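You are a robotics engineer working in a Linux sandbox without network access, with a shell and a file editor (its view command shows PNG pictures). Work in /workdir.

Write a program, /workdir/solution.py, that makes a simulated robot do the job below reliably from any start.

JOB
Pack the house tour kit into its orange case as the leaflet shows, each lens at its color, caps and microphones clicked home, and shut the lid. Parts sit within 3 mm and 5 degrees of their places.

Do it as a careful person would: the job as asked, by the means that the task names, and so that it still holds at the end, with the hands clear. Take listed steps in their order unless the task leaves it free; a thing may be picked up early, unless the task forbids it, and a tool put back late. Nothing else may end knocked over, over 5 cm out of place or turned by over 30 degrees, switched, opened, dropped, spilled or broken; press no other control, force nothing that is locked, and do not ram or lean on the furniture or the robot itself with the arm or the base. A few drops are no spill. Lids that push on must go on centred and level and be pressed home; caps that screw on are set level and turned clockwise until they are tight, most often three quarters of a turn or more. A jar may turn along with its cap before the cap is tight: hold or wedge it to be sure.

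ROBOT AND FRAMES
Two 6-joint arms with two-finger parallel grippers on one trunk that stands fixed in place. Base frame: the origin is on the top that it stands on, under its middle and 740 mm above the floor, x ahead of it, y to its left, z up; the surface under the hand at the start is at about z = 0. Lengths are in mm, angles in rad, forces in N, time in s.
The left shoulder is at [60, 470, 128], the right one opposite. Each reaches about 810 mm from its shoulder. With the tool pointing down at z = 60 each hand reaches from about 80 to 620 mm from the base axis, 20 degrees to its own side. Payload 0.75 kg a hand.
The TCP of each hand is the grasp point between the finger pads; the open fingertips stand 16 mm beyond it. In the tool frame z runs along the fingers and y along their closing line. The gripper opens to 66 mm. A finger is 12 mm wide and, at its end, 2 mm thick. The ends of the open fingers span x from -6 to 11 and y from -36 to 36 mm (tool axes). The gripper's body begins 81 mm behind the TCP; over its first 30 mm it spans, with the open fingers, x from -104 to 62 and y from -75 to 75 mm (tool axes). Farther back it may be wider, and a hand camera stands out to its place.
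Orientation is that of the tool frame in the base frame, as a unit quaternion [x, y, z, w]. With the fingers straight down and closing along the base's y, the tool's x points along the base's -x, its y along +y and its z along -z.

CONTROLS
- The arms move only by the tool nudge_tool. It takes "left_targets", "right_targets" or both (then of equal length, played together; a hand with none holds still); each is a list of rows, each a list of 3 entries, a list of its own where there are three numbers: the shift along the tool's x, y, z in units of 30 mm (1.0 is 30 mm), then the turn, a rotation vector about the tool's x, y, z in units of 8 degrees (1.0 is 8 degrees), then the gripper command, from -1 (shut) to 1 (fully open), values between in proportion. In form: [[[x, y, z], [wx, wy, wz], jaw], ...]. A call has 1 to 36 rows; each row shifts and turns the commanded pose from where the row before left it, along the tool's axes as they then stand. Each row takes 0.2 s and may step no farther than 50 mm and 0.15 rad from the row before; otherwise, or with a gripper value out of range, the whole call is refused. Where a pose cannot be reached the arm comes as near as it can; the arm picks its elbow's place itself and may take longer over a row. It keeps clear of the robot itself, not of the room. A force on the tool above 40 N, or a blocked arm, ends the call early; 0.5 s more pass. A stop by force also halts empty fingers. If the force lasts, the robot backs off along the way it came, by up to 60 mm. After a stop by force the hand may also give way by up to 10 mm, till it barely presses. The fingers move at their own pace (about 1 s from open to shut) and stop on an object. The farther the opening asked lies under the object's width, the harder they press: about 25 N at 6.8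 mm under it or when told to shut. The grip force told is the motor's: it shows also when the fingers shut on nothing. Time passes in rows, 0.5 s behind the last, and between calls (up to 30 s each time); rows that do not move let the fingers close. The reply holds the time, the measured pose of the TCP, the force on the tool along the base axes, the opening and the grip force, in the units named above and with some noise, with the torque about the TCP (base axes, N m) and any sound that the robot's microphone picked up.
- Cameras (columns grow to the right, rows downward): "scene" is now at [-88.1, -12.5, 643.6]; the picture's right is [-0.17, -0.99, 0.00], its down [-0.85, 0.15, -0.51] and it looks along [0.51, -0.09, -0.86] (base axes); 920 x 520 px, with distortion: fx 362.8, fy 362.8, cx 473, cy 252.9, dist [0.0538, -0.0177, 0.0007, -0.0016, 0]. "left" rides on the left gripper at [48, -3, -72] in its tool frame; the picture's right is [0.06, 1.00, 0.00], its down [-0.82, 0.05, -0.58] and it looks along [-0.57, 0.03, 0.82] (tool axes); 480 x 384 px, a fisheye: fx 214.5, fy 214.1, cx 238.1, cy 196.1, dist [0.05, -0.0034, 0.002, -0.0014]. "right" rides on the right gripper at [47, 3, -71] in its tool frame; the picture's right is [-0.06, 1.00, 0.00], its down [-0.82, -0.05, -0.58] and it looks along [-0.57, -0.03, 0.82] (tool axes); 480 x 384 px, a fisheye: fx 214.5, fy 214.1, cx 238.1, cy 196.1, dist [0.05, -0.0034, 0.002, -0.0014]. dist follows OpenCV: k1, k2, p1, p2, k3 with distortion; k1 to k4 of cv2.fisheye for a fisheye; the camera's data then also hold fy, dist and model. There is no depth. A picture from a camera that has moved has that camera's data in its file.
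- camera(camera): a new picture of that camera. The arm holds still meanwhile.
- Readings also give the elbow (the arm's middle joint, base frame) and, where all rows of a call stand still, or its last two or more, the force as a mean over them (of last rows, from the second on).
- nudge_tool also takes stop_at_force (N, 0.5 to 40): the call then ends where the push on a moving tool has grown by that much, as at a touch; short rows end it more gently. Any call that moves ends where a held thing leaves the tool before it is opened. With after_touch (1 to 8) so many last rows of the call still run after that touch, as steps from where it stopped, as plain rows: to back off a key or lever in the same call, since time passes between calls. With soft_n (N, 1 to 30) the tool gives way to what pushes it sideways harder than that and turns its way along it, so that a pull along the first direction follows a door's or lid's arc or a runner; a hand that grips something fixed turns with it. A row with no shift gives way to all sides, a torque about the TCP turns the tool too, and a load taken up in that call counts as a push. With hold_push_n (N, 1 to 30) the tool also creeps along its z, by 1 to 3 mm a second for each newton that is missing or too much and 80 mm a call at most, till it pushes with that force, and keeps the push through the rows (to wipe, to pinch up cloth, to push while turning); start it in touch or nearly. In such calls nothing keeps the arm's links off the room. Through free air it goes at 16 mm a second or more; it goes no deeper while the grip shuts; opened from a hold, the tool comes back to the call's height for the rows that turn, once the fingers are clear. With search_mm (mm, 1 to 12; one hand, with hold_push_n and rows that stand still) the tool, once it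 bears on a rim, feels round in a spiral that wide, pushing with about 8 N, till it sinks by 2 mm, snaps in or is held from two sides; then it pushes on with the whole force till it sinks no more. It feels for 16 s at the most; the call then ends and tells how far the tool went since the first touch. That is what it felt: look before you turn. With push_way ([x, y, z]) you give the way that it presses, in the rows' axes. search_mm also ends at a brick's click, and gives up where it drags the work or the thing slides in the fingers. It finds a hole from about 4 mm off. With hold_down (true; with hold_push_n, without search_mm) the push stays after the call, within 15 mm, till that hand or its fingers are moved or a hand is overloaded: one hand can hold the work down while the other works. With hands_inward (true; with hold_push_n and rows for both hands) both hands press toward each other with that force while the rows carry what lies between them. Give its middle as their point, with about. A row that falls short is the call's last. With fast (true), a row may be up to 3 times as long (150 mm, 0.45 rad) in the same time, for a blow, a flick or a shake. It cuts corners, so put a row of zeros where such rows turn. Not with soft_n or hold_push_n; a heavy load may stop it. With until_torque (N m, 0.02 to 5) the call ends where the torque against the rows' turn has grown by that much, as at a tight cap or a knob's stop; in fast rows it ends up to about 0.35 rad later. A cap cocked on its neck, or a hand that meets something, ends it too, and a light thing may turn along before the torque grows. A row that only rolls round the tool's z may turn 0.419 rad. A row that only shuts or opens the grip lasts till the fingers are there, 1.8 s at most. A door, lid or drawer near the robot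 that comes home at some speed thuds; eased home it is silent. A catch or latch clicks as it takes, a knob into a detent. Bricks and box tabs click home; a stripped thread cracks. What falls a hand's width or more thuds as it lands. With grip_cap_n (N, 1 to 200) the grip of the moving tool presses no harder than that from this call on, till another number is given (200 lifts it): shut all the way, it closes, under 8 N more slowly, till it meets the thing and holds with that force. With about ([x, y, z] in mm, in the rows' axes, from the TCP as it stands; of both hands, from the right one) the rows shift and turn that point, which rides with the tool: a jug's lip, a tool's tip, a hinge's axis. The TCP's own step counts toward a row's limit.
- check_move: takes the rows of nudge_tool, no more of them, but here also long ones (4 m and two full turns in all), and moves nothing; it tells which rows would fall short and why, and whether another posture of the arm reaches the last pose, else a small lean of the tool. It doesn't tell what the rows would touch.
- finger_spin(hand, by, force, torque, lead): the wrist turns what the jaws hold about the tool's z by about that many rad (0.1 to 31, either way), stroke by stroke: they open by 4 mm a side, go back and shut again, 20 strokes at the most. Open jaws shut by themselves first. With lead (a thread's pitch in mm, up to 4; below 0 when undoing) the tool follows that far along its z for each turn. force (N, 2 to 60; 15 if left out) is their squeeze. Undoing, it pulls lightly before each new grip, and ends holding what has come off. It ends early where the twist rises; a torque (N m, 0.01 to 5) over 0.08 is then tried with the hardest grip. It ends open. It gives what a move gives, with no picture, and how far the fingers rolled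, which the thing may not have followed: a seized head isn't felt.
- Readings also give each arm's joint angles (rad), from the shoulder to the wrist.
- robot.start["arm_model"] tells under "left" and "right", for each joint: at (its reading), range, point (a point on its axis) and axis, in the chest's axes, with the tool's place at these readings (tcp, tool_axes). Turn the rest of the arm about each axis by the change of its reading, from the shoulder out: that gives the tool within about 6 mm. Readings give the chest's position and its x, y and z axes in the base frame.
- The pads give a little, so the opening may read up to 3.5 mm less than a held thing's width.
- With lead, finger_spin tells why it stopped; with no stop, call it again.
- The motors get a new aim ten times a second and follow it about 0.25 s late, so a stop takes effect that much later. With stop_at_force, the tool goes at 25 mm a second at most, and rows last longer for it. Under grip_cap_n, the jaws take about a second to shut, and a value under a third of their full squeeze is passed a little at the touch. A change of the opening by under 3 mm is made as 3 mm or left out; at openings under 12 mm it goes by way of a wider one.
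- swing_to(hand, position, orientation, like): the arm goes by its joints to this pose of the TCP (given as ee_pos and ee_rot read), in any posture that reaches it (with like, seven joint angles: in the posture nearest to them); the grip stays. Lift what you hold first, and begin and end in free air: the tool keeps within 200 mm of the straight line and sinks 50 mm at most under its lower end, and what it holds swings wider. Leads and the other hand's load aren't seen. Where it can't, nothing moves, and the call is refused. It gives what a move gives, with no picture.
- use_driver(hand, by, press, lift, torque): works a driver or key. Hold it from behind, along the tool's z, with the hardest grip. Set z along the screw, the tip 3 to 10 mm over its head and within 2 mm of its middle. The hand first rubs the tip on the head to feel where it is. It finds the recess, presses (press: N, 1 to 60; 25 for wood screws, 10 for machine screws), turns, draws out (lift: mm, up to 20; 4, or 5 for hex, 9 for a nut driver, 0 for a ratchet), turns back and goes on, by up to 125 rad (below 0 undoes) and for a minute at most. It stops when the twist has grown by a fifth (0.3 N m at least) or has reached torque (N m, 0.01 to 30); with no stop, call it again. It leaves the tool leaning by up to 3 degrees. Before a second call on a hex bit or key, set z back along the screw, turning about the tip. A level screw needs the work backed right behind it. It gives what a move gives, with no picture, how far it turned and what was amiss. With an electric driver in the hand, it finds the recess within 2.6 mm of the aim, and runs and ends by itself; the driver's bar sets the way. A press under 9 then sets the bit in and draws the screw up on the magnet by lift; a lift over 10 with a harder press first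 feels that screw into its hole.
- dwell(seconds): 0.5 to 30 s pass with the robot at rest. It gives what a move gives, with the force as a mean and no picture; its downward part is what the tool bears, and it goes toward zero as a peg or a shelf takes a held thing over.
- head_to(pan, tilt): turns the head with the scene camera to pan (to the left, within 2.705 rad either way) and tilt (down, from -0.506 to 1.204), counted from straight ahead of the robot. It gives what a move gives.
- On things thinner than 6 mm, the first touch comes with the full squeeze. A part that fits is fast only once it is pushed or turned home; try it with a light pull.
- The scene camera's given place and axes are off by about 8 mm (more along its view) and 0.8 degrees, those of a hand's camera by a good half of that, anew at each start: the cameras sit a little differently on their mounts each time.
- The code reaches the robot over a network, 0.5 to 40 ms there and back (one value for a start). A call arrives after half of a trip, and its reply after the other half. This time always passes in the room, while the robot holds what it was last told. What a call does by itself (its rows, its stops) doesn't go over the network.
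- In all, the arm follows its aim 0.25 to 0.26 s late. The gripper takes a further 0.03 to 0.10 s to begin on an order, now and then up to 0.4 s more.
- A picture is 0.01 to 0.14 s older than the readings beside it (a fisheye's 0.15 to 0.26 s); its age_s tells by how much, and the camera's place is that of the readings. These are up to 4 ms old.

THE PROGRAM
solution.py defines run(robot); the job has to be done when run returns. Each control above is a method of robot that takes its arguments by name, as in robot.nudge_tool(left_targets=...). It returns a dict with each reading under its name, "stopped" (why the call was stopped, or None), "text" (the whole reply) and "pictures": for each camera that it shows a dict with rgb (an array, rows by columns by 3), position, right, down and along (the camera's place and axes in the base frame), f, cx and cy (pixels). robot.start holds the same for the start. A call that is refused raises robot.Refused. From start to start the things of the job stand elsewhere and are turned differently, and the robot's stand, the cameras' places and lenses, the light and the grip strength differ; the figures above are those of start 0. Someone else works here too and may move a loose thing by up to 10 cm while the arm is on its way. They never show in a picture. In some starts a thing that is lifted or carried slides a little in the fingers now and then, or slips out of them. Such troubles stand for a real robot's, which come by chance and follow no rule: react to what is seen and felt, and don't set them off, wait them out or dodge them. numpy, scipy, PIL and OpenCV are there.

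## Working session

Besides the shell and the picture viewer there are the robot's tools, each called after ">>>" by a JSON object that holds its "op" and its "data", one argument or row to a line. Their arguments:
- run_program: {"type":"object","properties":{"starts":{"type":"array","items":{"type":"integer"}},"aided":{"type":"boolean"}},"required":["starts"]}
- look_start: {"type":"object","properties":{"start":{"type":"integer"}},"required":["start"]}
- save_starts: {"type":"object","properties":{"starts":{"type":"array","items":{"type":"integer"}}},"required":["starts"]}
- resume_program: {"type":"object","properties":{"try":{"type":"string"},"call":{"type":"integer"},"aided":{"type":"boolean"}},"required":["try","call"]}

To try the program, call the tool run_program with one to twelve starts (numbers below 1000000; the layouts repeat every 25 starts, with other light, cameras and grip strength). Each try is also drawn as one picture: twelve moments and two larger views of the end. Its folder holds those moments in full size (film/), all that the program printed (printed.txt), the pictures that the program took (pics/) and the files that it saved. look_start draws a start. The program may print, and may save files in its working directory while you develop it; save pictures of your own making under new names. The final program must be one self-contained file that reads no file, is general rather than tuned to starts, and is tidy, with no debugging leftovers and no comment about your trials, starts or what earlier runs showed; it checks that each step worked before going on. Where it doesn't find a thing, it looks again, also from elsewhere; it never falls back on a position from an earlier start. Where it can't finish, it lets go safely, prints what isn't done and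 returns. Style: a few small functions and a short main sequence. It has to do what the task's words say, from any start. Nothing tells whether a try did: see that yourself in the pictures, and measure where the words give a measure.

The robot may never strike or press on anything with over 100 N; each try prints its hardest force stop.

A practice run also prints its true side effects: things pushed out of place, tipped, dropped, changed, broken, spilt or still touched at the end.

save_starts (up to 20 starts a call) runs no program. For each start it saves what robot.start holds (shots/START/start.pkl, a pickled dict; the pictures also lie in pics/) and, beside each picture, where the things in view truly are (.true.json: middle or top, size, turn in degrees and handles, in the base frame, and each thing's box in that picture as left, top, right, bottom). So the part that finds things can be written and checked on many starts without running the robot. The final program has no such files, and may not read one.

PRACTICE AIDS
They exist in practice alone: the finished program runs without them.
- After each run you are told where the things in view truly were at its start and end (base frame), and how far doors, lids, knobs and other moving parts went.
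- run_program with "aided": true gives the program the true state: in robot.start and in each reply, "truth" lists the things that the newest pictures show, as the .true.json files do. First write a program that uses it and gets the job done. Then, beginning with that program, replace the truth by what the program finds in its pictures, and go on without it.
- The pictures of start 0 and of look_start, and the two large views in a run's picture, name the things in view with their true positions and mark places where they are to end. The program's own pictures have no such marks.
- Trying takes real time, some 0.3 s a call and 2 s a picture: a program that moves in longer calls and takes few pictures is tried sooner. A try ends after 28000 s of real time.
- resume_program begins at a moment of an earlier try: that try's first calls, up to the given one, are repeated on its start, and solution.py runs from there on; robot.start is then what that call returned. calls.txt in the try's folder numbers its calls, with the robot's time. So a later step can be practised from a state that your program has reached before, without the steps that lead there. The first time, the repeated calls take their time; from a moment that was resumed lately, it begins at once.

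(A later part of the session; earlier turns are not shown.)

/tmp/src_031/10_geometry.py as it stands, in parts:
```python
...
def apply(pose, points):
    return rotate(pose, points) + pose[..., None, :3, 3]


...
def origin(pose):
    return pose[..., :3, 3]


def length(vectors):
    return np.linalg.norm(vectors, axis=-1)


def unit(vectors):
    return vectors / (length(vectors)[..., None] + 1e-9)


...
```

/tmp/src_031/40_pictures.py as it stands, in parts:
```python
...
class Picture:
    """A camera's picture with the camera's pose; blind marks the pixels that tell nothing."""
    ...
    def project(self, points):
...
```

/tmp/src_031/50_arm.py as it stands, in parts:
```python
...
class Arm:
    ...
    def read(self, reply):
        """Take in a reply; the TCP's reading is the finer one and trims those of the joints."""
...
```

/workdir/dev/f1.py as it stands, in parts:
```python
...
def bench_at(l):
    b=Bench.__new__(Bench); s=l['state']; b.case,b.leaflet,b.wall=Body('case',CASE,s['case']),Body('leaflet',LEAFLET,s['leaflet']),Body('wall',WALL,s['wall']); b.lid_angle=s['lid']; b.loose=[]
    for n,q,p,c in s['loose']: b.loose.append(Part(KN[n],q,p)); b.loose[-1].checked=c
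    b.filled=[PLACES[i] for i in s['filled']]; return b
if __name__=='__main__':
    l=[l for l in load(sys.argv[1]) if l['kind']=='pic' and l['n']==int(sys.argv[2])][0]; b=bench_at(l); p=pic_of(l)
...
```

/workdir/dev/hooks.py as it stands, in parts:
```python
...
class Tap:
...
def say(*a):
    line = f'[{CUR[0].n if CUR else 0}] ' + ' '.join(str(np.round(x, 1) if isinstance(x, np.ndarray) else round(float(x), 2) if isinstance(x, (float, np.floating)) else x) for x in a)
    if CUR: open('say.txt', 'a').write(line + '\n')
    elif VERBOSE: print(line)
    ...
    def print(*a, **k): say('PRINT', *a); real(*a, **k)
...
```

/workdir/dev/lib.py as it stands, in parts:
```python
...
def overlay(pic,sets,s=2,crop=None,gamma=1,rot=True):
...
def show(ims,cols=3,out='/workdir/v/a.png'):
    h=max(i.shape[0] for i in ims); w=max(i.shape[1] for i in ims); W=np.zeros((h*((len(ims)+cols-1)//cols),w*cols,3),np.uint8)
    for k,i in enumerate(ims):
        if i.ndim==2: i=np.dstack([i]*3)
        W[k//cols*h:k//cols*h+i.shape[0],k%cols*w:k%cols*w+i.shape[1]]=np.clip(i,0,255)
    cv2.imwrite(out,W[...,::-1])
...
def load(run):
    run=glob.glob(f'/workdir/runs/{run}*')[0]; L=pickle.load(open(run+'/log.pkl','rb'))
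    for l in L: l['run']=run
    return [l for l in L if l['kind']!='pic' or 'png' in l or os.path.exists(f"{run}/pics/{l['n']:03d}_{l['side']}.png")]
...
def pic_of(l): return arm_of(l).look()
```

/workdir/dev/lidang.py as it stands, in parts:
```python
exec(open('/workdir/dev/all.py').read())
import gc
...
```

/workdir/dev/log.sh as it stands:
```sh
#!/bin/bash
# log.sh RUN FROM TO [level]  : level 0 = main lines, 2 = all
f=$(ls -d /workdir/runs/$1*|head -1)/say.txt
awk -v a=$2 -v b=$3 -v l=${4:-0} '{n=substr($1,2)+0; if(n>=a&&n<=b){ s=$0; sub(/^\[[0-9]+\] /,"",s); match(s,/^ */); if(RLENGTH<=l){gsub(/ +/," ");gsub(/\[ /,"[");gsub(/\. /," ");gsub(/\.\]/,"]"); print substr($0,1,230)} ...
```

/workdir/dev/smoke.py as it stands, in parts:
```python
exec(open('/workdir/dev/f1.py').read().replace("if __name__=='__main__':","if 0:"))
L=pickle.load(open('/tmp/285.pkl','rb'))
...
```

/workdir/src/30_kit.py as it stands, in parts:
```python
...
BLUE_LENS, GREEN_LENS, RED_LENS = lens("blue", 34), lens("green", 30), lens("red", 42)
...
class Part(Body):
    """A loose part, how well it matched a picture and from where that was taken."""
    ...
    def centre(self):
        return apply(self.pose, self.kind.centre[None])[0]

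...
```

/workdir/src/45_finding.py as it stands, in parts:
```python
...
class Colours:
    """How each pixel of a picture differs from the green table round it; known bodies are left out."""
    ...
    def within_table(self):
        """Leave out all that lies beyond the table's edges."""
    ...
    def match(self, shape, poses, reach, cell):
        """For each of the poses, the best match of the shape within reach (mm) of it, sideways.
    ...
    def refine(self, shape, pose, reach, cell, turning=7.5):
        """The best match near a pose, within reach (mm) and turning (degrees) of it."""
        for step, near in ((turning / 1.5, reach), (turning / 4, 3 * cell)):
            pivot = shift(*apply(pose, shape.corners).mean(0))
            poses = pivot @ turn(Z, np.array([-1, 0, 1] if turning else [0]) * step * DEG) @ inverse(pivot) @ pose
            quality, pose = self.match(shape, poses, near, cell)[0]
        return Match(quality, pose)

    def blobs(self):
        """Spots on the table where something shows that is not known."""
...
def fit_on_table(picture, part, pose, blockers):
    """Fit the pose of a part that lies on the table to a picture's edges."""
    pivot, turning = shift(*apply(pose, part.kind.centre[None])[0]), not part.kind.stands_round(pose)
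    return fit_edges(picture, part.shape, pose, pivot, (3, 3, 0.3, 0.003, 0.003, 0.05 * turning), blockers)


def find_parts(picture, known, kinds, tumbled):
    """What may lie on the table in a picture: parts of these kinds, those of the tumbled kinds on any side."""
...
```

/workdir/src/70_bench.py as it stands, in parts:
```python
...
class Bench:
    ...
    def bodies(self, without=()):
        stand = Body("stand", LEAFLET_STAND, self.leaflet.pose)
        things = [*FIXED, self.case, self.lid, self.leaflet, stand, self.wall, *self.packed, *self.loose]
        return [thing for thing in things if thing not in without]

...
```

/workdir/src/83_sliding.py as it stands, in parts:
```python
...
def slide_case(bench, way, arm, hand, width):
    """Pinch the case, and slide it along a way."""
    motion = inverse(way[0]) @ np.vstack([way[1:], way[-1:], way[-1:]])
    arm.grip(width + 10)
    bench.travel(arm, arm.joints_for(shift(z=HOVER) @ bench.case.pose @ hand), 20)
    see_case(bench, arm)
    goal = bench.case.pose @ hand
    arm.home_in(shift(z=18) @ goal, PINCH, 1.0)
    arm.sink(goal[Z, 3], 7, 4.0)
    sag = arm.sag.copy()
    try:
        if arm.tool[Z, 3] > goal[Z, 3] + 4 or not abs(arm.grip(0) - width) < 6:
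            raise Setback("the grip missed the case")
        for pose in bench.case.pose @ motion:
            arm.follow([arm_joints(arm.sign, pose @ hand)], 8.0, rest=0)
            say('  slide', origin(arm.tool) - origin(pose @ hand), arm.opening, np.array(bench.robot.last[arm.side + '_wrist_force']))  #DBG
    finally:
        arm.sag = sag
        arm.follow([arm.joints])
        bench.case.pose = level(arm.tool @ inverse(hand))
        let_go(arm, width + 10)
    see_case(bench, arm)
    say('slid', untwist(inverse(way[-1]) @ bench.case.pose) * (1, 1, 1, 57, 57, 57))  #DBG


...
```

>>> {"op": "run_program", "data": {
  "starts": [300,301,303,304,308,310,317,319,323,305,307,312],
  "aided": false
}}

```text
start 300: the program ran to its end; ended at 1095 s after 671 calls; force stops 0; side effects: none; picture: runs/032_start300/film.png
truly, at the start (base frame, mm): orange kit case middle [257.0, -64.0, 18.0], turned -89.0 degrees; blue lens middle [77.0, 221.0, 17.0], turned -167.0 degrees; green lens middle [131.0, 344.0, 15.0], turned 86.0 degrees; red lens middle [224.0, 192.0, 21.0], turned -6.0 degrees; microphone charger middle [244.0, -308.0, 13.0], turned 169.0 degrees; camera battery middle [337.0, -239.0, 20.0], turned -170.0 degrees; camera battery middle [414.0, -237.0, 20.0], turned -173.0 degrees; video light middle [351.0, -333.0, 21.0], turned -143.0 degrees; tour camera middle [255.0, -518.0, 21.0], turned -170.0 degrees; folded tripod middle [366.0, 188.0, 14.0], turned -90.0 degrees; lens cap middle [254.0, 128.0, 6.0], turned -163.0 degrees; lens cap middle [289.0, 243.0, 6.0], turned -128.0 degrees; lens cap middle [351.0, 307.0, 6.0], turned -1.0 degrees; clip microphone middle [58.0, -293.0, 7.0], turned -52.0 degrees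; clip microphone middle [93.0, -351.0, 7.0], turned -8.0 degrees; kit case lid middle [395.0, -61.0, 122.0], turned to 105.0 degrees (shut 0.0, open 105.0)
truly, at the end (base frame, mm): orange kit case middle [257.0, -64.0, 18.0], turned -89.0 degrees; blue lens middle [207.0, 39.0, 35.0], turned 163.0 degrees; microphone charger middle [211.0, -150.0, 33.0], turned -89.0 degrees; camera battery middle [259.0, 42.0, 31.0], turned -88.0 degrees; camera battery middle [260.0, -8.0, 31.0], turned 91.0 degrees; video light middle [265.0, -86.0, 31.0], turned -89.0 degrees; tour camera middle [307.0, -158.0, 31.0], turned -89.0 degrees; folded tripod middle [307.0, -2.0, 34.0], turned -89.0 degrees; lens cap middle [209.0, -71.0, 50.0], turned -58.0 degrees; lens cap middle [208.0, -15.0, 50.0], turned -68.0 degrees; lens cap middle [207.0, 39.0, 50.0], turned -91.0 degrees; leaflet middle [496.0, 306.0, 133.0], turned -90.0 degrees
truly, parts that move: kit case lid turns from 0 (shut) to 105 (open) degrees: 105 at the start, -0 to 105 on the way, -0 at the end
671 calls 1094 s 1818 real 118 cpu 264 MB

start 301: the program ran to its end; ended at 1278 s after 853 calls; force stops 0; side effects: none; picture: runs/032_start301/film.png
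truly, at the start (base frame, mm): orange kit case middle [339.0, -28.0, 18.0], turned -88.0 degrees; blue lens middle [259.0, 257.0, 17.0], turned -23.0 degrees; green lens middle [120.0, 277.0, 15.0], turned -126.0 degrees; red lens middle [204.0, 196.0, 21.0], turned -124.0 degrees; camera battery middle [432.0, -335.0, 20.0], turned -36.0 degrees; camera battery middle [261.0, -230.0, 20.0], turned -41.0 degrees; video light middle [522.0, -258.0, 21.0], turned -52.0 degrees; tour camera middle [343.0, -227.0, 21.0], turned -121.0 degrees; folded tripod middle [434.0, 268.0, 14.0], turned -97.0 degrees; lens cap middle [184.0, 78.0, 6.0], turned -132.0 degrees; lens cap middle [364.0, 183.0, 6.0], turned -145.0 degrees; lens cap middle [218.0, 376.0, 6.0], turned 8.0 degrees; clip microphone middle [168.0, -224.0, 7.0], turned 158.0 degrees; clip microphone middle [165.0, -313.0, 7.0], turned -146.0 degrees; kit case lid middle [478.0, -24.0, 122.0], turned to 105.0 degrees (shut 0.0, open 105.0); leaflet middle [581.0, 297.0, 133.0], turned -88.0 degrees
truly, at the end (base frame, mm): orange kit case middle [328.0, 43.0, 18.0], turned -71.0 degrees; blue lens middle [249.0, 126.0, 35.0], turned -57.0 degrees; microphone charger middle [310.0, -53.0, 33.0], turned -71.0 degrees; camera battery middle [297.0, 144.0, 31.0], turned 109.0 degrees; camera battery middle [314.0, 96.0, 31.0], turned 109.0 degrees; video light middle [342.0, 24.0, 31.0], turned -70.0 degrees; tour camera middle [403.0, -32.0, 31.0], turned -71.0 degrees; folded tripod middle [358.0, 116.0, 34.0], turned -71.0 degrees; lens cap middle [284.0, 21.0, 50.0], turned -38.0 degrees; lens cap middle [249.0, 126.0, 50.0], turned 158.0 degrees; lens cap middle [266.0, 74.0, 50.0], turned 40.0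 degrees; clip microphone middle [317.0, -71.0, 46.0], turned -71.0 degrees; clip microphone middle [304.0, -35.0, 46.0], turned -71.0 degrees; leaflet middle [581.0, 297.0, 133.0], turned -88.0 degrees
truly, parts that move: kit case lid turns from 0 (shut) to 105 (open) degrees: 105 at the start, -0 to 105 on the way, -0 at the end
Setback: the left arm was stopped: stopped in row 8 (left hand): the held thing left the tool; the commanded pose is now the measured one.
Setback: the microphone does not go in.
853 calls 1278 s 2181 real 121 cpu 263 MB

start 303: the program ran to its end; ended at 1192 s after 764 calls; force stops 0; side effects: none; picture: runs/032_start303/film.png
truly, at the start (base frame, mm): orange kit case middle [393.0, 11.0, 18.0], turned -10.0 degrees; blue lens middle [237.0, 244.0, 17.0], turned -138.0 degrees; green lens middle [385.0, 347.0, 15.0], turned 39.0 degrees; red lens middle [163.0, 105.0, 21.0], turned -164.0 degrees; microphone charger middle [358.0, -254.0, 13.0], turned 87.0 degrees; camera battery middle [100.0, -151.0, 20.0], turned 134.0 degrees; camera battery middle [194.0, -135.0, 20.0], turned -136.0 degrees; video light middle [552.0, -162.0, 21.0], turned 142.0 degrees; tour camera middle [400.0, -398.0, 21.0], turned 28.0 degrees; folded tripod middle [424.0, 220.0, 14.0], turned -59.0 degrees; lens cap middle [282.0, 172.0, 6.0], turned -90.0 degrees; lens cap middle [343.0, 218.0, 6.0], turned -101.0 degrees; lens cap middle [207.0, 357.0, 6.0], turned 11.0 degrees; clip microphone middle [184.0, -203.0, 7.0], turned -10.0 degrees; clip microphone middle [132.0, -230.0, 7.0], turned -31.0 degrees; kit case lid middle [417.0, 148.0, 122.0], turned to 105.0 degrees (shut 0.0, open 105.0)
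truly, at the end (base frame, mm): orange kit case middle [386.0, -22.0, 18.0], turned -27.0 degrees; blue lens middle [270.0, -18.0, 35.0], turned -135.0 degrees; microphone charger middle [441.0, -103.0, 33.0], turned -27.0 degrees; camera battery middle [339.0, 7.0, 31.0], turned -26.0 degrees; camera battery middle [293.0, 28.0, 31.0], turned 154.0 degrees; video light middle [409.0, -24.0, 31.0], turned -26.0 degrees; tour camera middle [492.0, -21.0, 31.0], turned -27.0 degrees; folded tripod middle [354.0, 52.0, 34.0], turned -27.0 degrees; lens cap middle [369.0, -67.0, 50.0], turned -41.0 degrees; lens cap middle [320.0, -43.0, 50.0], turned -22.0 degrees; lens cap middle [270.0, -18.0, 50.0], turned 0.0 degrees; leaflet middle [603.0, 368.0, 133.0], turned -92.0 degrees
truly, parts that move: kit case lid turns from 0 (shut) to 105 (open) degrees: 105 at the start, -0 to 105 on the way, -0 at the end
764 calls 1192 s 2038 real 181 cpu 263 MB

start 304: the program ran to its end; ended at 1644 s after 1002 calls; force stops 0; side effects: none; picture: runs/032_start304/film.png
truly, at the start (base frame, mm): orange kit case middle [206.0, 29.0, 18.0], turned -80.0 degrees; blue lens middle [163.0, 222.0, 17.0], turned -100.0 degrees; green lens middle [205.0, 414.0, 15.0], turned -97.0 degrees; red lens middle [20.0, 106.0, 21.0], turned -176.0 degrees; microphone charger middle [284.0, -369.0, 13.0], turned 14.0 degrees; camera battery middle [201.0, -304.0, 20.0], turned -144.0 degrees; camera battery middle [171.0, -191.0, 20.0], turned 47.0 degrees; video light middle [505.0, -188.0, 21.0], turned -147.0 degrees; tour camera middle [382.0, -106.0, 21.0], turned -74.0 degrees; folded tripod middle [373.0, 395.0, 14.0], turned 88.0 degrees; lens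 cap middle [396.0, 151.0, 6.0], turned 58.0 degrees; lens cap middle [231.0, 328.0, 6.0], turned 16.0 degrees; lens cap middle [274.0, 471.0, 6.0], turned 44.0 degrees; clip microphone middle [379.0, -240.0, 7.0], turned 10.0 degrees; clip microphone middle [74.0, -339.0, 7.0], turned 5.0 degrees; leaflet middle [547.0, 396.0, 133.0], turned -91.0 degrees
truly, at the end (base frame, mm): orange kit case middle [279.0, 80.0, 18.0], turned -55.0 degrees; leaflet middle [547.0, 396.0, 133.0], turned -91.0 degrees
truly, parts that move: kit case lid turns from 0 (shut) to 105 (open) degrees: 105 at the start, -0 to 105 on the way, -0 at the end
Setback: the right arm was stopped: stopped in row 8 (right hand): the held thing left the tool; the commanded pose is now the measured one.
Setback: the light is not where it was seen.
Setback: no green lens is to be found.
1002 calls 1644 s 2662 real 213 cpu 263 MB

start 308: the program ran to its end; ended at 1121 s after 698 calls; force stops 0; side effects: none; picture: runs/032_start308/film.png
truly, at the start (base frame, mm): orange kit case middle [336.0, -91.0, 18.0], turned -98.0 degrees; blue lens middle [102.0, 131.0, 17.0], turned -156.0 degrees; green lens middle [141.0, 283.0, 15.0], turned 11.0 degrees; red lens middle [270.0, 102.0, 21.0], turned 57.0 degrees; microphone charger middle [112.0, -138.0, 13.0], turned -42.0 degrees; camera battery middle [116.0, -280.0, 20.0], turned 159.0 degrees; video light middle [391.0, -465.0, 21.0], turned -80.0 degrees; tour camera middle [537.0, -410.0, 21.0], turned 173.0 degrees; folded tripod middle [414.0, 183.0, 14.0], turned 1.0 degrees; lens cap middle [348.0, 122.0, 6.0], turned 15.0 degrees; lens cap middle [206.0, 197.0, 6.0], turned -169.0 degrees; lens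 cap middle [313.0, 299.0, 6.0], turned 162.0 degrees; clip microphone middle [355.0, -330.0, 7.0], turned 16.0 degrees; clip microphone middle [175.0, -366.0, 7.0], turned 56.0 degrees; kit case lid middle [473.0, -110.0, 122.0], turned to 105.0 degrees (shut 0.0, open 105.0); leaflet middle [585.0, 256.0, 133.0], turned -90.0 degrees
truly, at the end (base frame, mm): orange kit case middle [261.0, -105.0, 18.0], turned -76.0 degrees; red lens middle [216.0, -122.0, 31.0], turned 86.0 degrees; microphone charger middle [236.0, -199.0, 33.0], turned 104.0 degrees; lens cap middle [216.0, -122.0, 50.0], turned -106.0 degrees; lens cap middle [203.0, -69.0, 50.0], turned -154.0 degrees; clip microphone middle [241.0, -217.0, 46.0], turned -76.0 degrees; leaflet middle [585.0, 256.0, 133.0], turned -90.0 degrees
truly, parts that move: kit case lid turns from 0 (shut) to 105 (open) degrees: 105 at the start, -0 to 105 on the way, -0 at the end
698 calls 1121 s 1742 real 84 cpu 263 MB

start 310: the program ran to its end; ended at 1291 s after 778 calls; force stops 0; side effects: none; picture: runs/032_start310/film.png
truly, at the start (base frame, mm): orange kit case middle [341.0, -35.0, 18.0], turned -79.0 degrees; blue lens middle [80.0, 191.0, 17.0], turned 120.0 degrees; green lens middle [228.0, 276.0, 15.0], turned -112.0 degrees; red lens middle [211.0, 204.0, 21.0], turned 75.0 degrees; microphone charger middle [443.0, -284.0, 13.0], turned -86.0 degrees; camera battery middle [93.0, -264.0, 20.0], turned 125.0 degrees; camera battery middle [249.0, -255.0, 20.0], turned 1.0 degrees; video light middle [334.0, -299.0, 21.0], turned -118.0 degrees; folded tripod middle [407.0, 216.0, 14.0], turned -72.0 degrees; lens cap middle [288.0, 180.0, 6.0], turned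 155.0 degrees; lens cap middle [324.0, 271.0, 6.0], turned -87.0 degrees; lens cap middle [251.0, 395.0, 6.0], turned -25.0 degrees; clip microphone middle [107.0, -352.0, 7.0], turned 162.0 degrees; clip microphone middle [187.0, -425.0, 7.0], turned 44.0 degrees; kit case lid middle [477.0, -9.0, 122.0], turned to 105.0 degrees (shut 0.0, open 105.0); leaflet middle [599.0, 348.0, 133.0], turned -89.0 degrees
truly, at the end (base frame, mm): orange kit case middle [247.0, -76.0, 18.0], turned -39.0 degrees; blue lens middle [135.0, -46.0, 35.0], turned 107.0 degrees; microphone charger middle [283.0, -167.0, 33.0], turned -39.0 degrees; camera battery middle [168.0, -6.0, 31.0], turned 141.0 degrees; camera battery middle [207.0, -37.0, 31.0], turned -39.0 degrees; video light middle [269.0, -84.0, 31.0], turned -39.0 degrees; tour camera middle [350.0, -99.0, 31.0], turned -39.0 degrees; folded tripod middle [234.0, 3.0, 34.0], turned -39.0 degrees; lens cap middle [221.0, -116.0, 50.0], turned -156.0 degrees; lens cap middle [178.0, -81.0, 50.0], turned -53.0 degrees; lens cap middle [135.0, -46.0, 50.0], turned 7.0 degrees; leaflet middle [599.0, 348.0, 133.0], turned -89.0 degrees
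truly, parts that move: kit case lid turns from 0 (shut) to 105 (open) degrees: 105 at the start, -0 to 105 on the way, -0 at the end
Setback: no camera is to be found.
Setback: the left arm was stopped: stopped in row 6 (left hand): the held thing left the tool; the commanded pose is now the measured one.
778 calls 1291 s 2290 real 271 cpu 263 MB

start 317: the program ran to its end; ended at 1036 s after 667 calls; force stops 0; side effects: none; picture: runs/032_start317/film.png
truly, at the start (base frame, mm): orange kit case middle [346.0, -48.0, 18.0], turned -80.0 degrees; blue lens middle [252.0, 250.0, 17.0], turned 86.0 degrees; green lens middle [235.0, 399.0, 15.0], turned 37.0 degrees; red lens middle [188.0, 107.0, 21.0], turned 41.0 degrees; microphone charger middle [83.0, -135.0, 13.0], turned -36.0 degrees; camera battery middle [169.0, -217.0, 20.0], turned -163.0 degrees; video light middle [354.0, -368.0, 21.0], turned -169.0 degrees; tour camera middle [360.0, -296.0, 21.0], turned 97.0 degrees; folded tripod middle [420.0, 267.0, 14.0], turned 74.0 degrees; lens cap middle [321.0, 156.0, 6.0], turned -39.0 degrees; lens cap middle [324.0, 231.0, 6.0], turned 160.0 degrees; lens cap middle [395.0, 386.0, 6.0], turned -8.0 degrees; clip microphone middle [204.0, -268.0, 7.0], turned -178.0 degrees; clip microphone middle [272.0, -324.0, 7.0], turned 136.0 degrees; kit case lid middle [483.0, -25.0, 122.0], turned to 105.0 degrees (shut 0.0, open 105.0); leaflet middle [579.0, 346.0, 133.0], turned -89.0 degrees
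truly, at the end (base frame, mm): orange kit case middle [353.0, -49.0, 18.0], turned -72.0 degrees; microphone charger middle [334.0, -144.0, 33.0], turned 108.0 degrees; leaflet middle [579.0, 346.0, 133.0], turned -89.0 degrees
truly, parts that move: kit case lid turns from 0 (shut) to 105 (open) degrees: 105 at the start, -0 to 105 on the way, -0 at the end
667 calls 1036 s 1743 real 86 cpu 263 MB

start 319: the program ran to its end; ended at 1459 s after 865 calls; force stops 0; side effects: none; picture: runs/032_start319/film.png
truly, at the start (base frame, mm): orange kit case middle [227.0, 94.0, 18.0], turned -4.0 degrees; blue lens middle [115.0, 285.0, 17.0], turned -68.0 degrees; green lens middle [197.0, 274.0, 15.0], turned 144.0 degrees; red lens middle [24.0, 159.0, 21.0], turned 148.0 degrees; microphone charger middle [209.0, -423.0, 13.0], turned -57.0 degrees; camera battery middle [86.0, -330.0, 20.0], turned 10.0 degrees; camera battery middle [241.0, -39.0, 20.0], turned -33.0 degrees; video light middle [150.0, -195.0, 21.0], turned 155.0 degrees; tour camera middle [265.0, -170.0, 21.0], turned -110.0 degrees; folded tripod middle [349.0, 383.0, 14.0], turned 84.0 degrees; lens cap middle [265.0, 247.0, 6.0], turned -54.0 degrees; lens cap middle [346.0, 271.0, 6.0], turned 124.0 degrees; lens cap middle [261.0, 404.0, 6.0], turned -71.0 degrees; clip microphone middle [57.0, -238.0, 7.0], turned 172.0 degrees; clip microphone middle [340.0, -184.0, 7.0], turned 45.0 degrees; kit case lid middle [236.0, 232.0, 122.0], turned to 105.0 degrees (shut 0.0, open 105.0)
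truly, at the end (base frame, mm): orange kit case middle [258.0, -27.0, 18.0], turned 21.0 degrees; green lens middle [229.0, -91.0, 37.0], turned 102.0 degrees; red lens middle [280.0, -71.0, 31.0], turned 127.0 degrees; microphone charger middle [355.0, -40.0, 33.0], turned -159.0 degrees; camera battery middle [206.0, -43.0, 31.0], turned -159.0 degrees; camera battery middle [159.0, -61.0, 31.0], turned 21.0 degrees; video light middle [276.0, -12.0, 31.0], turned 22.0 degrees; folded tripod middle [183.0, 0.0, 34.0], turned 21.0 degrees; lens cap middle [280.0, -71.0, 50.0], turned -165.0 degrees; lens cap middle [229.0, -91.0, 50.0], turned 11.0 degrees; clip microphone middle [337.0, -47.0, 46.0], turned -159.0 degrees; leaflet middle [537.0, 343.0, 133.0], turned -90.0 degrees
truly, parts that move: kit case lid turns from 0 (shut) to 105 (open) degrees: 105 at the start, -0 to 105 on the way, -0 at the end
Setback: the tripod is not where it was seen.
Setback: the right arm was stopped: stopped in row 8 (right hand): the held thing left the tool; the commanded pose is now the measured one.
865 calls 1459 s 2445 real 215 cpu 263 MB

start 323: the program ran to its end; ended at 1066 s after 712 calls; force stops 0; side effects: none; picture: runs/032_start323/film.png
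truly, at the start (base frame, mm): orange kit case middle [336.0, -19.0, 18.0], turned -96.0 degrees; blue lens middle [191.0, 270.0, 17.0], turned 114.0 degrees; green lens middle [240.0, 458.0, 15.0], turned 60.0 degrees; red lens middle [172.0, 127.0, 21.0], turned 89.0 degrees; microphone charger middle [150.0, -109.0, 13.0], turned -115.0 degrees; camera battery middle [318.0, -370.0, 20.0], turned -172.0 degrees; camera battery middle [380.0, -338.0, 20.0], turned 73.0 degrees; video light middle [428.0, -253.0, 21.0], turned -139.0 degrees; tour camera middle [528.0, -192.0, 21.0], turned -58.0 degrees; folded tripod middle [373.0, 436.0, 14.0], turned -177.0 degrees; lens cap middle [208.0, 197.0, 6.0], turned -75.0 degrees; lens cap middle [473.0, 172.0, 6.0], turned 27.0 degrees; lens cap middle [267.0, 389.0, 6.0], turned 2.0 degrees; clip microphone middle [285.0, -242.0, 7.0], turned 121.0 degrees; clip microphone middle [209.0, -283.0, 7.0], turned -122.0 degrees; kit case lid middle [474.0, -32.0, 122.0], turned to 105.0 degrees (shut 0.0, open 105.0)
truly, at the end (base frame, mm): orange kit case middle [334.0, -19.0, 18.0], turned -95.0 degrees; blue lens middle [296.0, 90.0, 35.0], turned 109.0 degrees; red lens middle [286.0, -20.0, 31.0], turned 85.0 degrees; microphone charger middle [279.0, -99.0, 33.0], turned -95.0 degrees; camera battery middle [348.0, 86.0, 31.0], turned 85.0 degrees; camera battery middle [343.0, 36.0, 31.0], turned 85.0 degrees; video light middle [340.0, -42.0, 31.0], turned -95.0 degrees; tour camera middle [374.0, -117.0, 31.0], turned -95.0 degrees; folded tripod middle [392.0, 36.0, 34.0], turned -95.0 degrees; lens cap middle [291.0, 35.0, 50.0], turned -80.0 degrees; lens cap middle [296.0, 90.0, 50.0], turned -142.0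 degrees; lens cap middle [286.0, -20.0, 50.0], turned -48.0 degrees; leaflet middle [614.0, 306.0, 133.0], turned -89.0 degrees
truly, parts that move: kit case lid turns from 0 (shut) to 105 (open) degrees: 105 at the start, -0 to 105 on the way, -0 at the end
Setback: the left arm was stopped: stopped in row 9 (left hand): the held thing left the tool; the commanded pose is now the measured one.
712 calls 1066 s 1718 real 99 cpu 263 MB

start 305: the program ran to its end; ended at 1099 s after 716 calls; force stops 0; side effects: none; picture: runs/032_start305/film.png
truly, at the start (base frame, mm): orange kit case middle [351.0, 3.0, 18.0], turned -159.0 degrees; blue lens middle [283.0, 183.0, 17.0], turned 1.0 degrees; green lens middle [126.0, 291.0, 15.0], turned 110.0 degrees; red lens middle [207.0, 232.0, 21.0], turned -15.0 degrees; microphone charger middle [288.0, -245.0, 13.0], turned 24.0 degrees; camera battery middle [509.0, -352.0, 20.0], turned -121.0 degrees; video light middle [233.0, -461.0, 21.0], turned -178.0 degrees; tour camera middle [380.0, -443.0, 21.0], turned -25.0 degrees; folded tripod middle [421.0, 236.0, 14.0], turned -113.0 degrees; lens cap middle [340.0, 204.0, 6.0], turned -91.0 degrees; lens cap middle [289.0, 290.0, 6.0], turned -59.0 degrees; lens cap middle [364.0, 345.0, 6.0], turned -119.0 degrees; clip microphone middle [285.0, -380.0, 7.0], turned -151.0 degrees; clip microphone middle [133.0, -333.0, 7.0], turned 11.0 degrees; kit case lid middle [401.0, -127.0, 122.0], turned to 105.0 degrees (shut 0.0, open 105.0); leaflet middle [603.0, 369.0, 133.0], turned -87.0 degrees
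truly, at the end (base frame, mm): orange kit case middle [349.0, 7.0, 18.0], turned -159.0 degrees; leaflet middle [603.0, 369.0, 133.0], turned -87.0 degrees
truly, parts that move: kit case lid turns from 0 (shut) to 105 (open) degrees: 105 at the start, -0 to 105 on the way, -0 at the end
Setback: the left arm was stopped: stopped in row 7 (left hand): the held thing left the tool; the commanded pose is now the measured one.
716 calls 1099 s 1793 real 85 cpu 264 MB

start 307: the program ran to its end; ended at 1074 s after 723 calls; force stops 0; side effects: none; picture: runs/032_start307/film.png
truly, at the start (base frame, mm): orange kit case middle [345.0, 24.0, 18.0], turned -89.0 degrees; blue lens middle [76.0, 257.0, 17.0], turned 142.0 degrees; green lens middle [158.0, 310.0, 15.0], turned -98.0 degrees; red lens middle [115.0, 121.0, 21.0], turned 171.0 degrees; microphone charger middle [338.0, -425.0, 13.0], turned -55.0 degrees; camera battery middle [487.0, -295.0, 20.0], turned -2.0 degrees; camera battery middle [212.0, -108.0, 20.0], turned -155.0 degrees; video light middle [249.0, -210.0, 21.0], turned -178.0 degrees; tour camera middle [325.0, -258.0, 21.0], turned -6.0 degrees; folded tripod middle [399.0, 384.0, 14.0], turned 85.0 degrees; lens cap middle [265.0, 220.0, 6.0], turned 173.0 degrees; lens cap middle [341.0, 288.0, 6.0], turned -72.0 degrees; lens cap middle [255.0, 389.0, 6.0], turned 15.0 degrees; clip microphone middle [132.0, -299.0, 7.0], turned -93.0 degrees; clip microphone middle [219.0, -400.0, 7.0], turned 100.0 degrees; leaflet middle [604.0, 307.0, 133.0], turned -90.0 degrees
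truly, at the end (base frame, mm): orange kit case middle [345.0, 23.0, 18.0], turned -89.0 degrees; blue lens middle [295.0, 127.0, 35.0], turned 69.0 degrees; green lens middle [296.0, 72.0, 37.0], turned -127.0 degrees; microphone charger middle [299.0, -62.0, 33.0], turned 91.0 degrees; camera battery middle [348.0, 79.0, 31.0], turned -89.0 degrees; camera battery middle [347.0, 129.0, 31.0], turned 91.0 degrees; video light middle [353.0, 2.0, 31.0], turned -89.0 degrees; tour camera middle [394.0, -70.0, 31.0], turned -89.0 degrees; folded tripod middle [396.0, 84.0, 34.0], turned -89.0 degrees; lens cap middle [297.0, 17.0, 50.0], turned 160.0 degrees; lens cap middle [295.0, 127.0, 50.0], turned -102.0 degrees; lens cap middle [296.0, 72.0, 50.0], turned -29.0 degrees; clip microphone middle [299.0, -43.0, 46.0], turned -89.0 degrees; clip microphone middle [299.0, -81.0, 46.0], turned 91.0 degrees; leaflet middle [604.0, 307.0, 133.0], turned -90.0 degrees
truly, parts that move: kit case lid turns from 0 (shut) to 105 (open) degrees: 105 at the start, -0 to 105 on the way, -0 at the end
723 calls 1074 s 1721 real 76 cpu 263 MB

start 312: the program ran to its end; ended at 1225 s after 782 calls; force stops 0; side effects: none; picture: runs/032_start312/film.png
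truly, at the start (base frame, mm): orange kit case middle [288.0, -49.0, 18.0], turned -89.0 degrees; blue lens middle [21.0, 116.0, 17.0], turned 82.0 degrees; green lens middle [74.0, 243.0, 15.0], turned -20.0 degrees; red lens middle [123.0, 102.0, 21.0], turned -127.0 degrees; microphone charger middle [285.0, -345.0, 13.0], turned 91.0 degrees; camera battery middle [-15.0, -219.0, 20.0], turned 20.0 degrees; camera battery middle [565.0, -231.0, 20.0], turned 79.0 degrees; video light middle [64.0, -203.0, 21.0], turned -60.0 degrees; tour camera middle [90.0, -90.0, 21.0], turned -125.0 degrees; folded tripod middle [361.0, 356.0, 14.0], turned 112.0 degrees; lens cap middle [404.0, 180.0, 6.0], turned -73.0 degrees; lens cap middle [230.0, 245.0, 6.0], turned 11.0 degrees; lens cap middle [157.0, 211.0, 6.0], turned 41.0 degrees; clip microphone middle [186.0, -429.0, 7.0], turned -91.0 degrees; clip microphone middle [276.0, -458.0, 7.0], turned -165.0 degrees; kit case lid middle [426.0, -47.0, 122.0], turned to 105.0 degrees (shut 0.0, open 105.0)
truly, at the end (base frame, mm): orange kit case middle [288.0, -49.0, 18.0], turned -89.0 degrees; blue lens middle [239.0, 55.0, 35.0], turned 127.0 degrees; microphone charger middle [241.0, -134.0, 33.0], turned -89.0 degrees; camera battery middle [290.0, 57.0, 31.0], turned -89.0 degrees; camera battery middle [291.0, 7.0, 31.0], turned -89.0 degrees; video light middle [296.0, -70.0, 31.0], turned -89.0 degrees; tour camera middle [337.0, -143.0, 31.0], turned -89.0 degrees; folded tripod middle [338.0, 13.0, 34.0], turned -89.0 degrees; lens cap middle [239.0, 55.0, 50.0], turned -13.0 degrees; lens cap middle [240.0, -55.0, 50.0], turned 72.0 degrees; lens cap middle [239.0, 0.0, 50.0], turned 56.0 degrees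; leaflet middle [553.0, 260.0, 133.0], turned -89.0 degrees
truly, parts that move: kit case lid turns from 0 (shut) to 105 (open) degrees: 105 at the start, -0 to 105 on the way, -0 at the end
Setback: the tripod is not where it was seen.
Setback: the right arm was stopped: stopped in row 7 (right hand): the held thing left the tool; the commanded pose is now the measured one.
782 calls 1224 s 1931 real 104 cpu 264 MB
```

```bash
cd /workdir; cat > dev/lastlook.py <<'E'
exec(open('/workdir/dev/all.py').read())
import gc
def top(l,z=46):
    p=pic_of(l); C=l['state']['case']; xs,ys=np.arange(-145,145,.8),np.arange(95,-95,-.8)
    P=np.stack(np.broadcast_arrays(xs[None],ys[:,None],z),-1); px=p.project(apply(C,P.reshape(-1,3))).reshape(*P.shape[:2],2).astype(np.float32)
    im=cv2.remap(255*(p.rgb/255)**.75,px,None,cv2.INTER_CUBIC); open_=1-cv2.remap(p.blind,px,None,cv2.INTER_NEAREST,borderValue=1)
    return im,open_.mean()
ims=[]
for d in sorted(glob.glob(f'/workdir/runs/{sys.argv[1]}_*')):
    L=[l for l in load(os.path.basename(d)) if l['kind']=='pic']; C=[l for l in L if len(l['state']['filled'])>=13 and l['tag'] in('see_case','sits_in')]
    im=max((top(l) for l in C),key=lambda t:t[1])[0].clip(0,255).astype(np.uint8).copy(); cv2.putText(im,d[-3:],(4,16),0,.6,(255,255,0),2); ims.append(im); del L,C; gc.collect()
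show(ims,4)
E
OMP_NUM_THREADS=1 python3 dev/lastlook.py 032; for d in runs/032*; do echo $d $(grep -c "HEARD heard: snap" $d/say.txt) $(grep -o "HEARD heard: [a-z]*" $d/say.txt | awk '{print $3}' | sort | uniq -c | tr '\n' ' ') $(grep -c PRESSED $d/say.txt) $(grep -c SLIDE $d/say.txt); done
```

```text
runs/032_start300 5 1 click 5 snap 1 0
runs/032_start301 5 1 click 5 snap 1 1
runs/032_start303 5 1 click 5 snap 3 1
runs/032_start304 5 1 click 5 snap 1 thud 4 2
runs/032_start305 5 1 click 5 snap 1 0
runs/032_start307 5 1 click 5 snap 3 0
runs/032_start308 5 1 click 5 snap 1 1
runs/032_start310 5 1 click 5 snap 1 2
runs/032_start312 5 1 click 5 snap 4 0
runs/032_start317 5 1 click 5 snap 2 1
runs/032_start319 5 1 click 5 snap 2 2
runs/032_start323 5 1 click 5 snap 2 0
```

View /workdir/v/a.png

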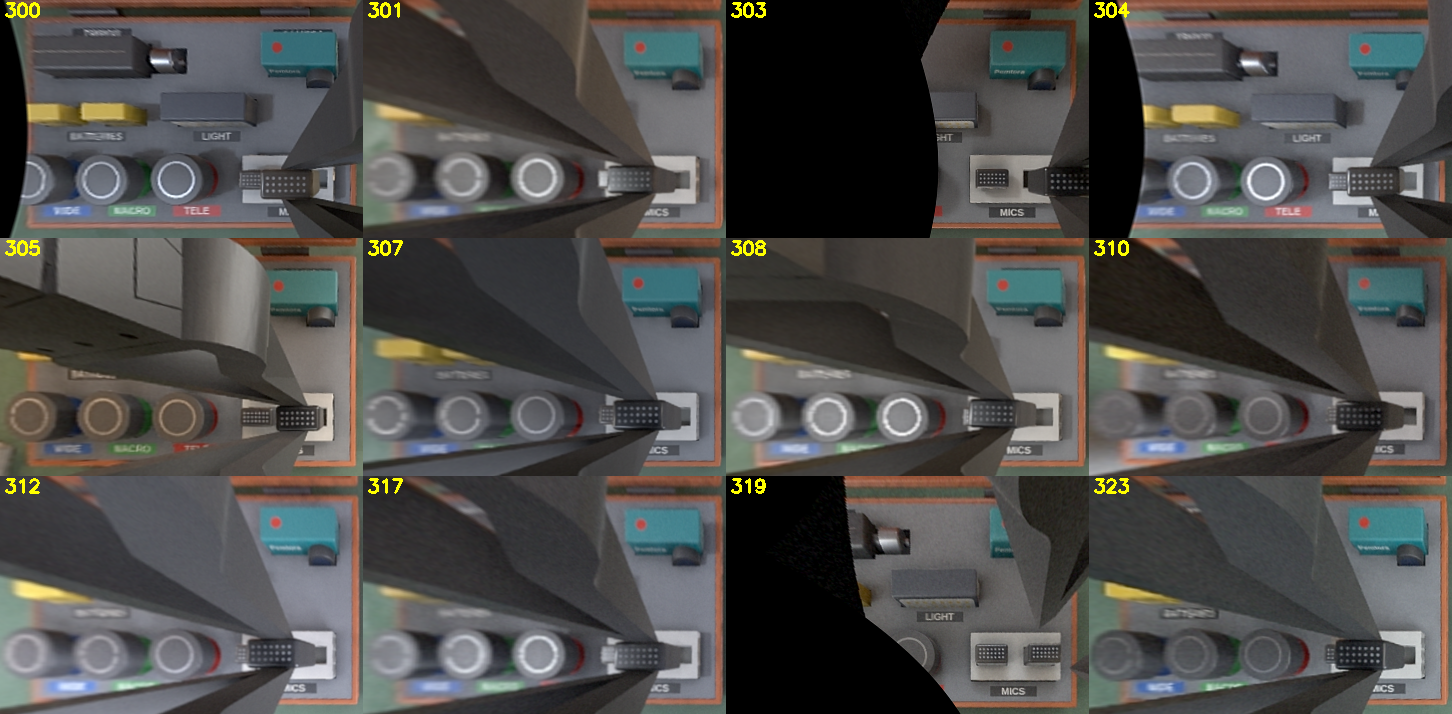

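```bash
cd /workdir; cat > dev/lastlook.py <<'E'
exec(open('/workdir/dev/all.py').read())
import gc
def top(l,z=50):
    p=pic_of(l); C=l['state']['case']; xs,ys=np.arange(-145,145,.8),np.arange(95,-95,-.8)
    P=np.stack(np.broadcast_arrays(xs[None],ys[:,None],z),-1); W=apply(C,P.reshape(-1,3)); px=p.project(W).reshape(*P.shape[:2],2).astype(np.float32)
    im=cv2.remap(255*(p.rgb/255)**.75,px,None,cv2.INTER_CUBIC); open_=1-cv2.remap(p.blind,px,None,cv2.INTER_NEAREST,borderValue=1)
    steep=unit(p.eye-W)[:,2].reshape(P.shape[:2]); return im,open_*steep
ims=[]
for d in sorted(glob.glob(f'/workdir/runs/{sys.argv[1]}_*')):
    L=[l for l in load(os.path.basename(d)) if l['kind']=='pic' and l['tag'] in('see_case','sits_in')]
    out=0; 
    for rows,least in ((slice(0,140),6),(slice(140,None),13)):
        V=[top(l) for l in L if len(l['state']['filled'])>=least]; sc=np.array([v[1] for v in V]); I=np.array([v[0] for v in V]); im=np.zeros_like(I[0])
        for cols in (slice(0,190),slice(190,None)):
            im[:,cols]=I[sc[:,rows,cols].mean((1,2)).argmax()][:,cols]
        out=im if least==6 else np.vstack([out[:140],im[140:]])
    im=out.clip(0,255).astype(np.uint8).copy(); cv2.putText(im,d[-3:],(4,16),0,.6,(255,255,0),2); ims.append(im); del L; gc.collect()
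show(ims,4)
E
OMP_NUM_THREADS=1 python3 dev/lastlook.py 032; grep -H -E "PRESSED|SITS 0\.[0-5]" runs/032*/say.txt | sed 's#runs/032_start##; s#/say.txt##' | cut -c1-60 | tr '\n' ';'
```

```text
300:[669] PRESSED 1.94 6;301:[851] PRESSED 1.4 6;303:[135] PRESSED 1.27 0;303:[190] PRESSED 3.86 0;303:[762] PRESSED 1.75 6;304:[269] PRESSED 0.92 0;304:[397] PRESSED 1.5 0;304:[592] SITS 0.39 [-2.1 -0.   1.8] T?;304:[602] PRESSED 0.72 0;304:[1000] PRESSED 2.35 6;305:[714] PRESSED 1.67 6;307:[128] PRESSED 0.73 0;307:[314] PRESSED -0.05 0;307:[721] PRESSED 1.68 6;308:[696] PRESSED 2.02 6;310:[776] PRESSED 2.46 6;312:[158] PRESSED 0.72 0;312:[196] SITS 0.52 [-1.3  0.2 -3.6] T?;312:[208] PRESSED 0.52 0;312:[348] SITS 0.56 [ 1.6  0.3 -0.4] T?;312:[358] PRESSED 0.03 0;312:[780] PRESSED 2.26 6;317:[409] PRESSED 0.8 0;317:[665] PRESSED 2.19 6;319:[830] PRESSED 1.21 5;319:[863] PRESSED 2.15 6;323:[164] PRESSED 0.64 0;323:[710] PRESSED 2.46 6;
```

View /workdir/v/a.png

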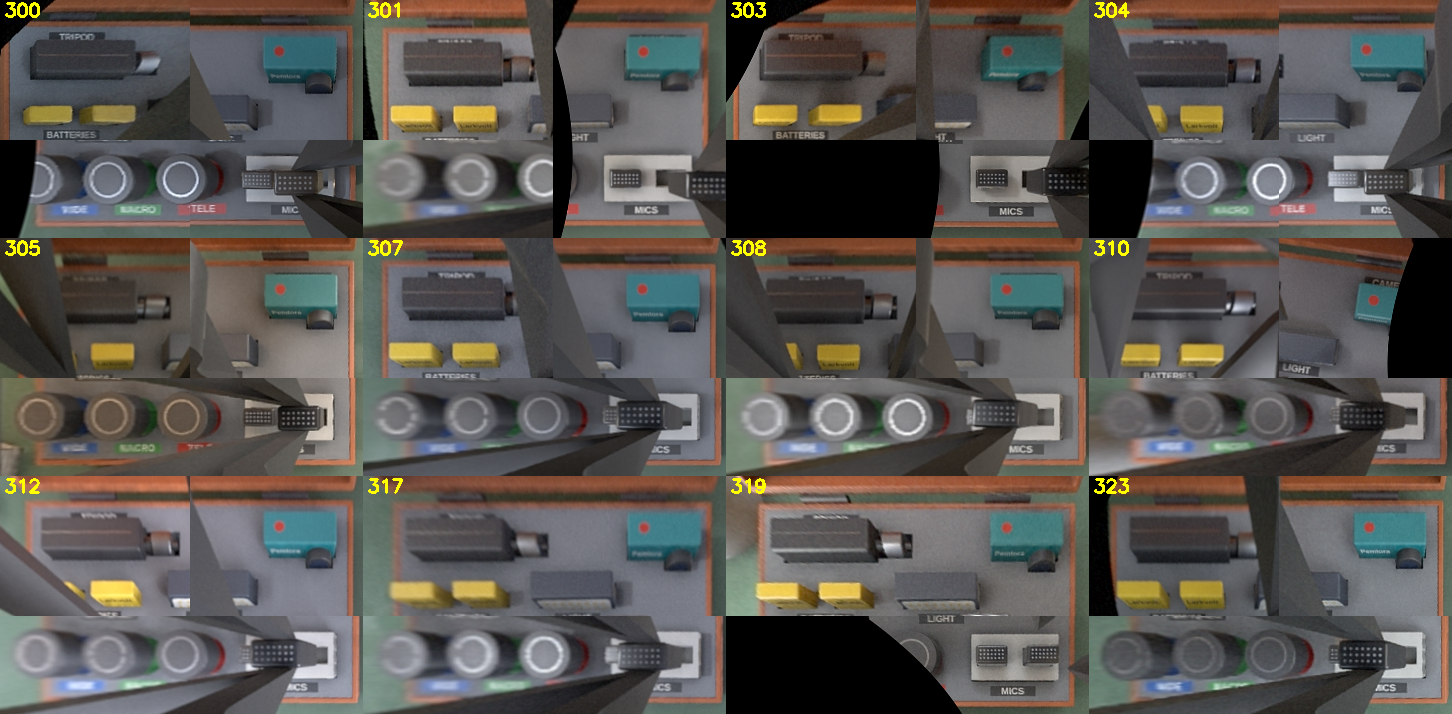

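```bash
cd /workdir; n=$(grep "no green lens" runs/032_start304/say.txt | sed 's/^\[\([0-9]*\)\].*/\1/'); dev/log.sh 032_start304 $((n-70)) $((n+60)) 0 | grep -v -E "OFFER|IN " | cut -c1-170; dev/log.sh 032_start304 30 40 0 | grep stock | head -1 | cut -c1-500
```

```text
[451] grip 34.0 32.2 [1.4 0.3 -0.1 0.1 -0 -0.2]
[469] BOTTOM 0.0 False T?
[472] SITS 0.78 [-0.4 0.1 -2.8] T?
[474] survey 0.91 [-0.5 -0.5 0.1 -0.2 -0.2 -0.2]
[474] lid angle 105.0
[474] stock 7 []
[474] search [390 30 12]
[477] stock 7 []
[477] search [540 -30 12]
[480] stock 7 []
[480] search [360 210 12]
[484] stock 7 []
[484] search [540 120 12]
[487] stock 7 []
[487] search [420 450 12]
[490] stock 7 []
[490] search [510 -150 12]
[494] stock 7 []
[494] search [-60 -30 12]
[497] stock 7 []
[497] search [300 180 12]
[501] stock 7 []
[501] search [210 -180 12]
[505] stock 7 []
[509] stock 6 [('red lens', 0.89, '')]
[509] inspected red lens 0.89 
[513] stock 6 [('microphone', 0.89, '')]
[513] inspected microphone 0.89 
[517] stock 6 [('cap', 0.89, '')]
[517] inspected cap 0.88 
[521] stock 6 [('microphone', 0.87, '')]
[521] inspected microphone 0.86 
[521] PRINT Setback: no green lens is to be found.
[525] survey 0.91 [-0.5 -0.4 0.1 -0.2 -0.2 -0.2]
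[525] lid angle 105.0
[525] stock 7 [('green lens', 0.6, '')]
[528] stock 7 [('green lens', 0.89, '')]
[528] inspected green lens 0.89 
[528] MOVE green lens left 34.0 packs 15 908.8
[531] examine 0.92 0.4 
[538] grip 34.0 32.6 [0.6 0.8 -0.1 0.1 -0.5 0.1]
[555] BOTTOM -2.0 False T?
[558] SITS 0.78 [0.5 0.6 -3.7] T?
[558] MOVE red lens left 34.0 packs 45 944.3
[561] examine 0.89 0.3 
[569] grip 34.0 32.6 [0.1 -0.3 -0.3 -0 -0.1 0 ]
[36] stock 0 [('charger', 0.96, ''), ('tripod', 0.92, ''), ('battery', 0.99, ''), ('battery', 0.98, ''), ('light', 0.92, ''), ('cap', 0.95, ''), ('cap', 0.93, ''), ('microphone', 0.94, ''), ('microphone', 0.93, ''), ('red lens', 0
```

```bash
cd /workdir; dev/log.sh 032_start310 85 260 0 | grep -v -E "OFFER|IN |stock [0-9]+ \[\]" | cut -c1-150
```

```text
[87] stock 11 [('green lens', 0.69, '')]
[87] search [-60 -30 12]
[90] stock 11 [('green lens', 0.69, '')]
[90] search [450 -180 12]
[93] stock 11 [('green lens', 0.69, '')]
[97] stock 11 [('green lens', 0.81, '')]
[97] inspected green lens 0.81 
[101] stock 11 [('light', 0.87, '')]
[101] inspected light 0.87 
[105] stock 11 [('red lens', 0.86, '')]
[105] inspected red lens 0.86 
[109] stock 11 [('microphone', 0.91, '')]
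[109] inspected microphone 0.91 
[113] stock 11 [('blue lens', 0.87, '')]
[113] inspected blue lens 0.87 
[117] stock 11 [('microphone', 0.91, '')]
[117] inspected microphone 0.9 
[117] PRINT Setback: no camera is to be found.
[121] survey 0.91 [-0.1 0.3 -0.3 0.1 0.1 0 ]
[121] lid angle 105.0
[122] survey 0.91 [-0.1 0.3 -0.3 0.1 0.1 0 ]
[122] lid angle 105.0
[122] search [510 -30 12]
[125] search [450 60 12]
[129] stock 12 [('camera', 0.62, '')]
[132] stock 12 [('camera', 0.79, '')]
[132] inspected camera 0.79 
[132] SLIDE [-25 -75 0 -0 -0 44.8] right 28.0
[159] slid [5.8 -0.4 -0.2 0.1 -0.1 -11.3]
[159] MOVE camera right 58.0 via 45 393.3
[162] examine 0.9 1.8 
[170] grip 58.0 57.5 [0.9 0.4 -1 -0.2 0.2 -0 ]
[179] put down [1.2 0.2 0.6]
[181] MOVE camera right 58.0 packs 30 425.4
[184] examine 0.88 1.8 
[191] grip 58.0 57.5 [0.3 0.8 -0.6 -0.5 -0 -0.3]
[212] BOTTOM -1.6 False T?
[215] SITS 0.85 [0.4 0.7 -1 ] T?
[215] MOVE light right 22.0 packs 0 464.3
[218] examine 0.87 1.0 
[225] grip 22.0 21.1 [0.6 1.4 -0.4 -0.2 -0.2 -0.1]
[247] BOTTOM -1.4 False T?
[250] SITS 0.67 [0.5 0.1 1.3] T?
[253] stock 10 [('battery', 0.92, '')]
[253] inspected battery 0.92 
[253] MOVE battery right 13.0 packs 15 508.4
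[256] examine 0.98 1.1 
```

```bash
cd /workdir; cat > dev/green.py <<'E'
exec(open('/workdir/dev/f1.py').read().replace("if __name__=='__main__':","if 0:"))
import gc,re
ims=[]
for run in sys.argv[1:]:
  A=load(run); n=int(re.findall(r'\[(\d+)\] PRINT Setback: no green',open(glob.glob(f'/workdir/runs/{run}*')[0]+'/say.txt').read())[0])
  S=[l for l in A if l['kind']=='scene']; P=[l for l in A if l['kind']=='pic']
  g=[(q[2]) for l in P if l['n']>n for q in l['state']['loose'] if q[0]=='green lens' and q[3]][0]
  for s in [S[0],[s for s in S if s['n']<n][-1],[s for s in S if s['n']>n][0]]:
    l=[l for l in P if l['n']>max(s['n'],40)][0]; b=bench_at(l); b.loose=[q for q in b.loose if q.kind is not GREEN_LENS]
    pic=Picture(dict(s['shot'],rgb=cv2.imdecode(s['png'],1)),l['state']['scene']); c=Colours(pic,b.bodies(),5).within_table()
    bl=np.array(c.blobs()).reshape(-1,3); q0,pose=c.match(GREEN_LENS.shape,g[None],12,2.5)[0]; q1,pose=c.refine(GREEN_LENS.shape,pose,9,1.5,0); sh=fit_on_table(pic,Part(GREEN_LENS,1,pose),pose,b.bodies())[1]
    print(run,s['n'],origin(g).round(),'blobs',len(bl),length(bl-origin(g)).min(initial=999).round(),round(float(q0),2),round(float(q1),2),round(sh,2),[(q.name,round(q.quality,2),q.centre.round().tolist()) for q in find_parts(pic,b.bodies(),[GREEN_LENS],[GREEN_LENS])])
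    ims.append(overlay(pic,[],s=4,crop=(origin(g),40)))
  del A,S,P; gc.collect()
show(ims,3)
E
OMP_NUM_THREADS=1 python3 dev/green.py 032_start304 031_start279 031_start272
```

```text
032_start304 6 [207. 414.  -1.] blobs 2 17.0 0.55 0.57 0.7 [('green lens', np.float64(0.62), [207.0, 414.0, 15.0])]
032_start304 474 [207. 414.  -1.] blobs 1 17.0 0.55 0.57 0.7 []
032_start304 525 [207. 414.  -1.] blobs 1 17.0 0.55 0.57 0.7 [('green lens', np.float64(0.6), [207.0, 414.0, 15.0])]
031_start279 7 [207. 414.  -1.] blobs 4 18.0 0.5 0.52 0.81 [('green lens', np.float64(0.61), [70.0, -329.0, 15.0])]
031_start279 372 [207. 414.  -1.] blobs 1 18.0 0.5 0.52 0.76 []
031_start279 418 [207. 414.  -1.] blobs 2 18.0 0.5 0.52 0.77 []
031_start272 6 [368. 375.  -1.] blobs 2 27.0 0.55 0.56 0.61 []
031_start272 257 [368. 375.  -1.] blobs 4 27.0 0.55 0.57 0.6 []
031_start272 302 [368. 375.  -1.] blobs 4 27.0 0.54 0.56 0.7 []
```

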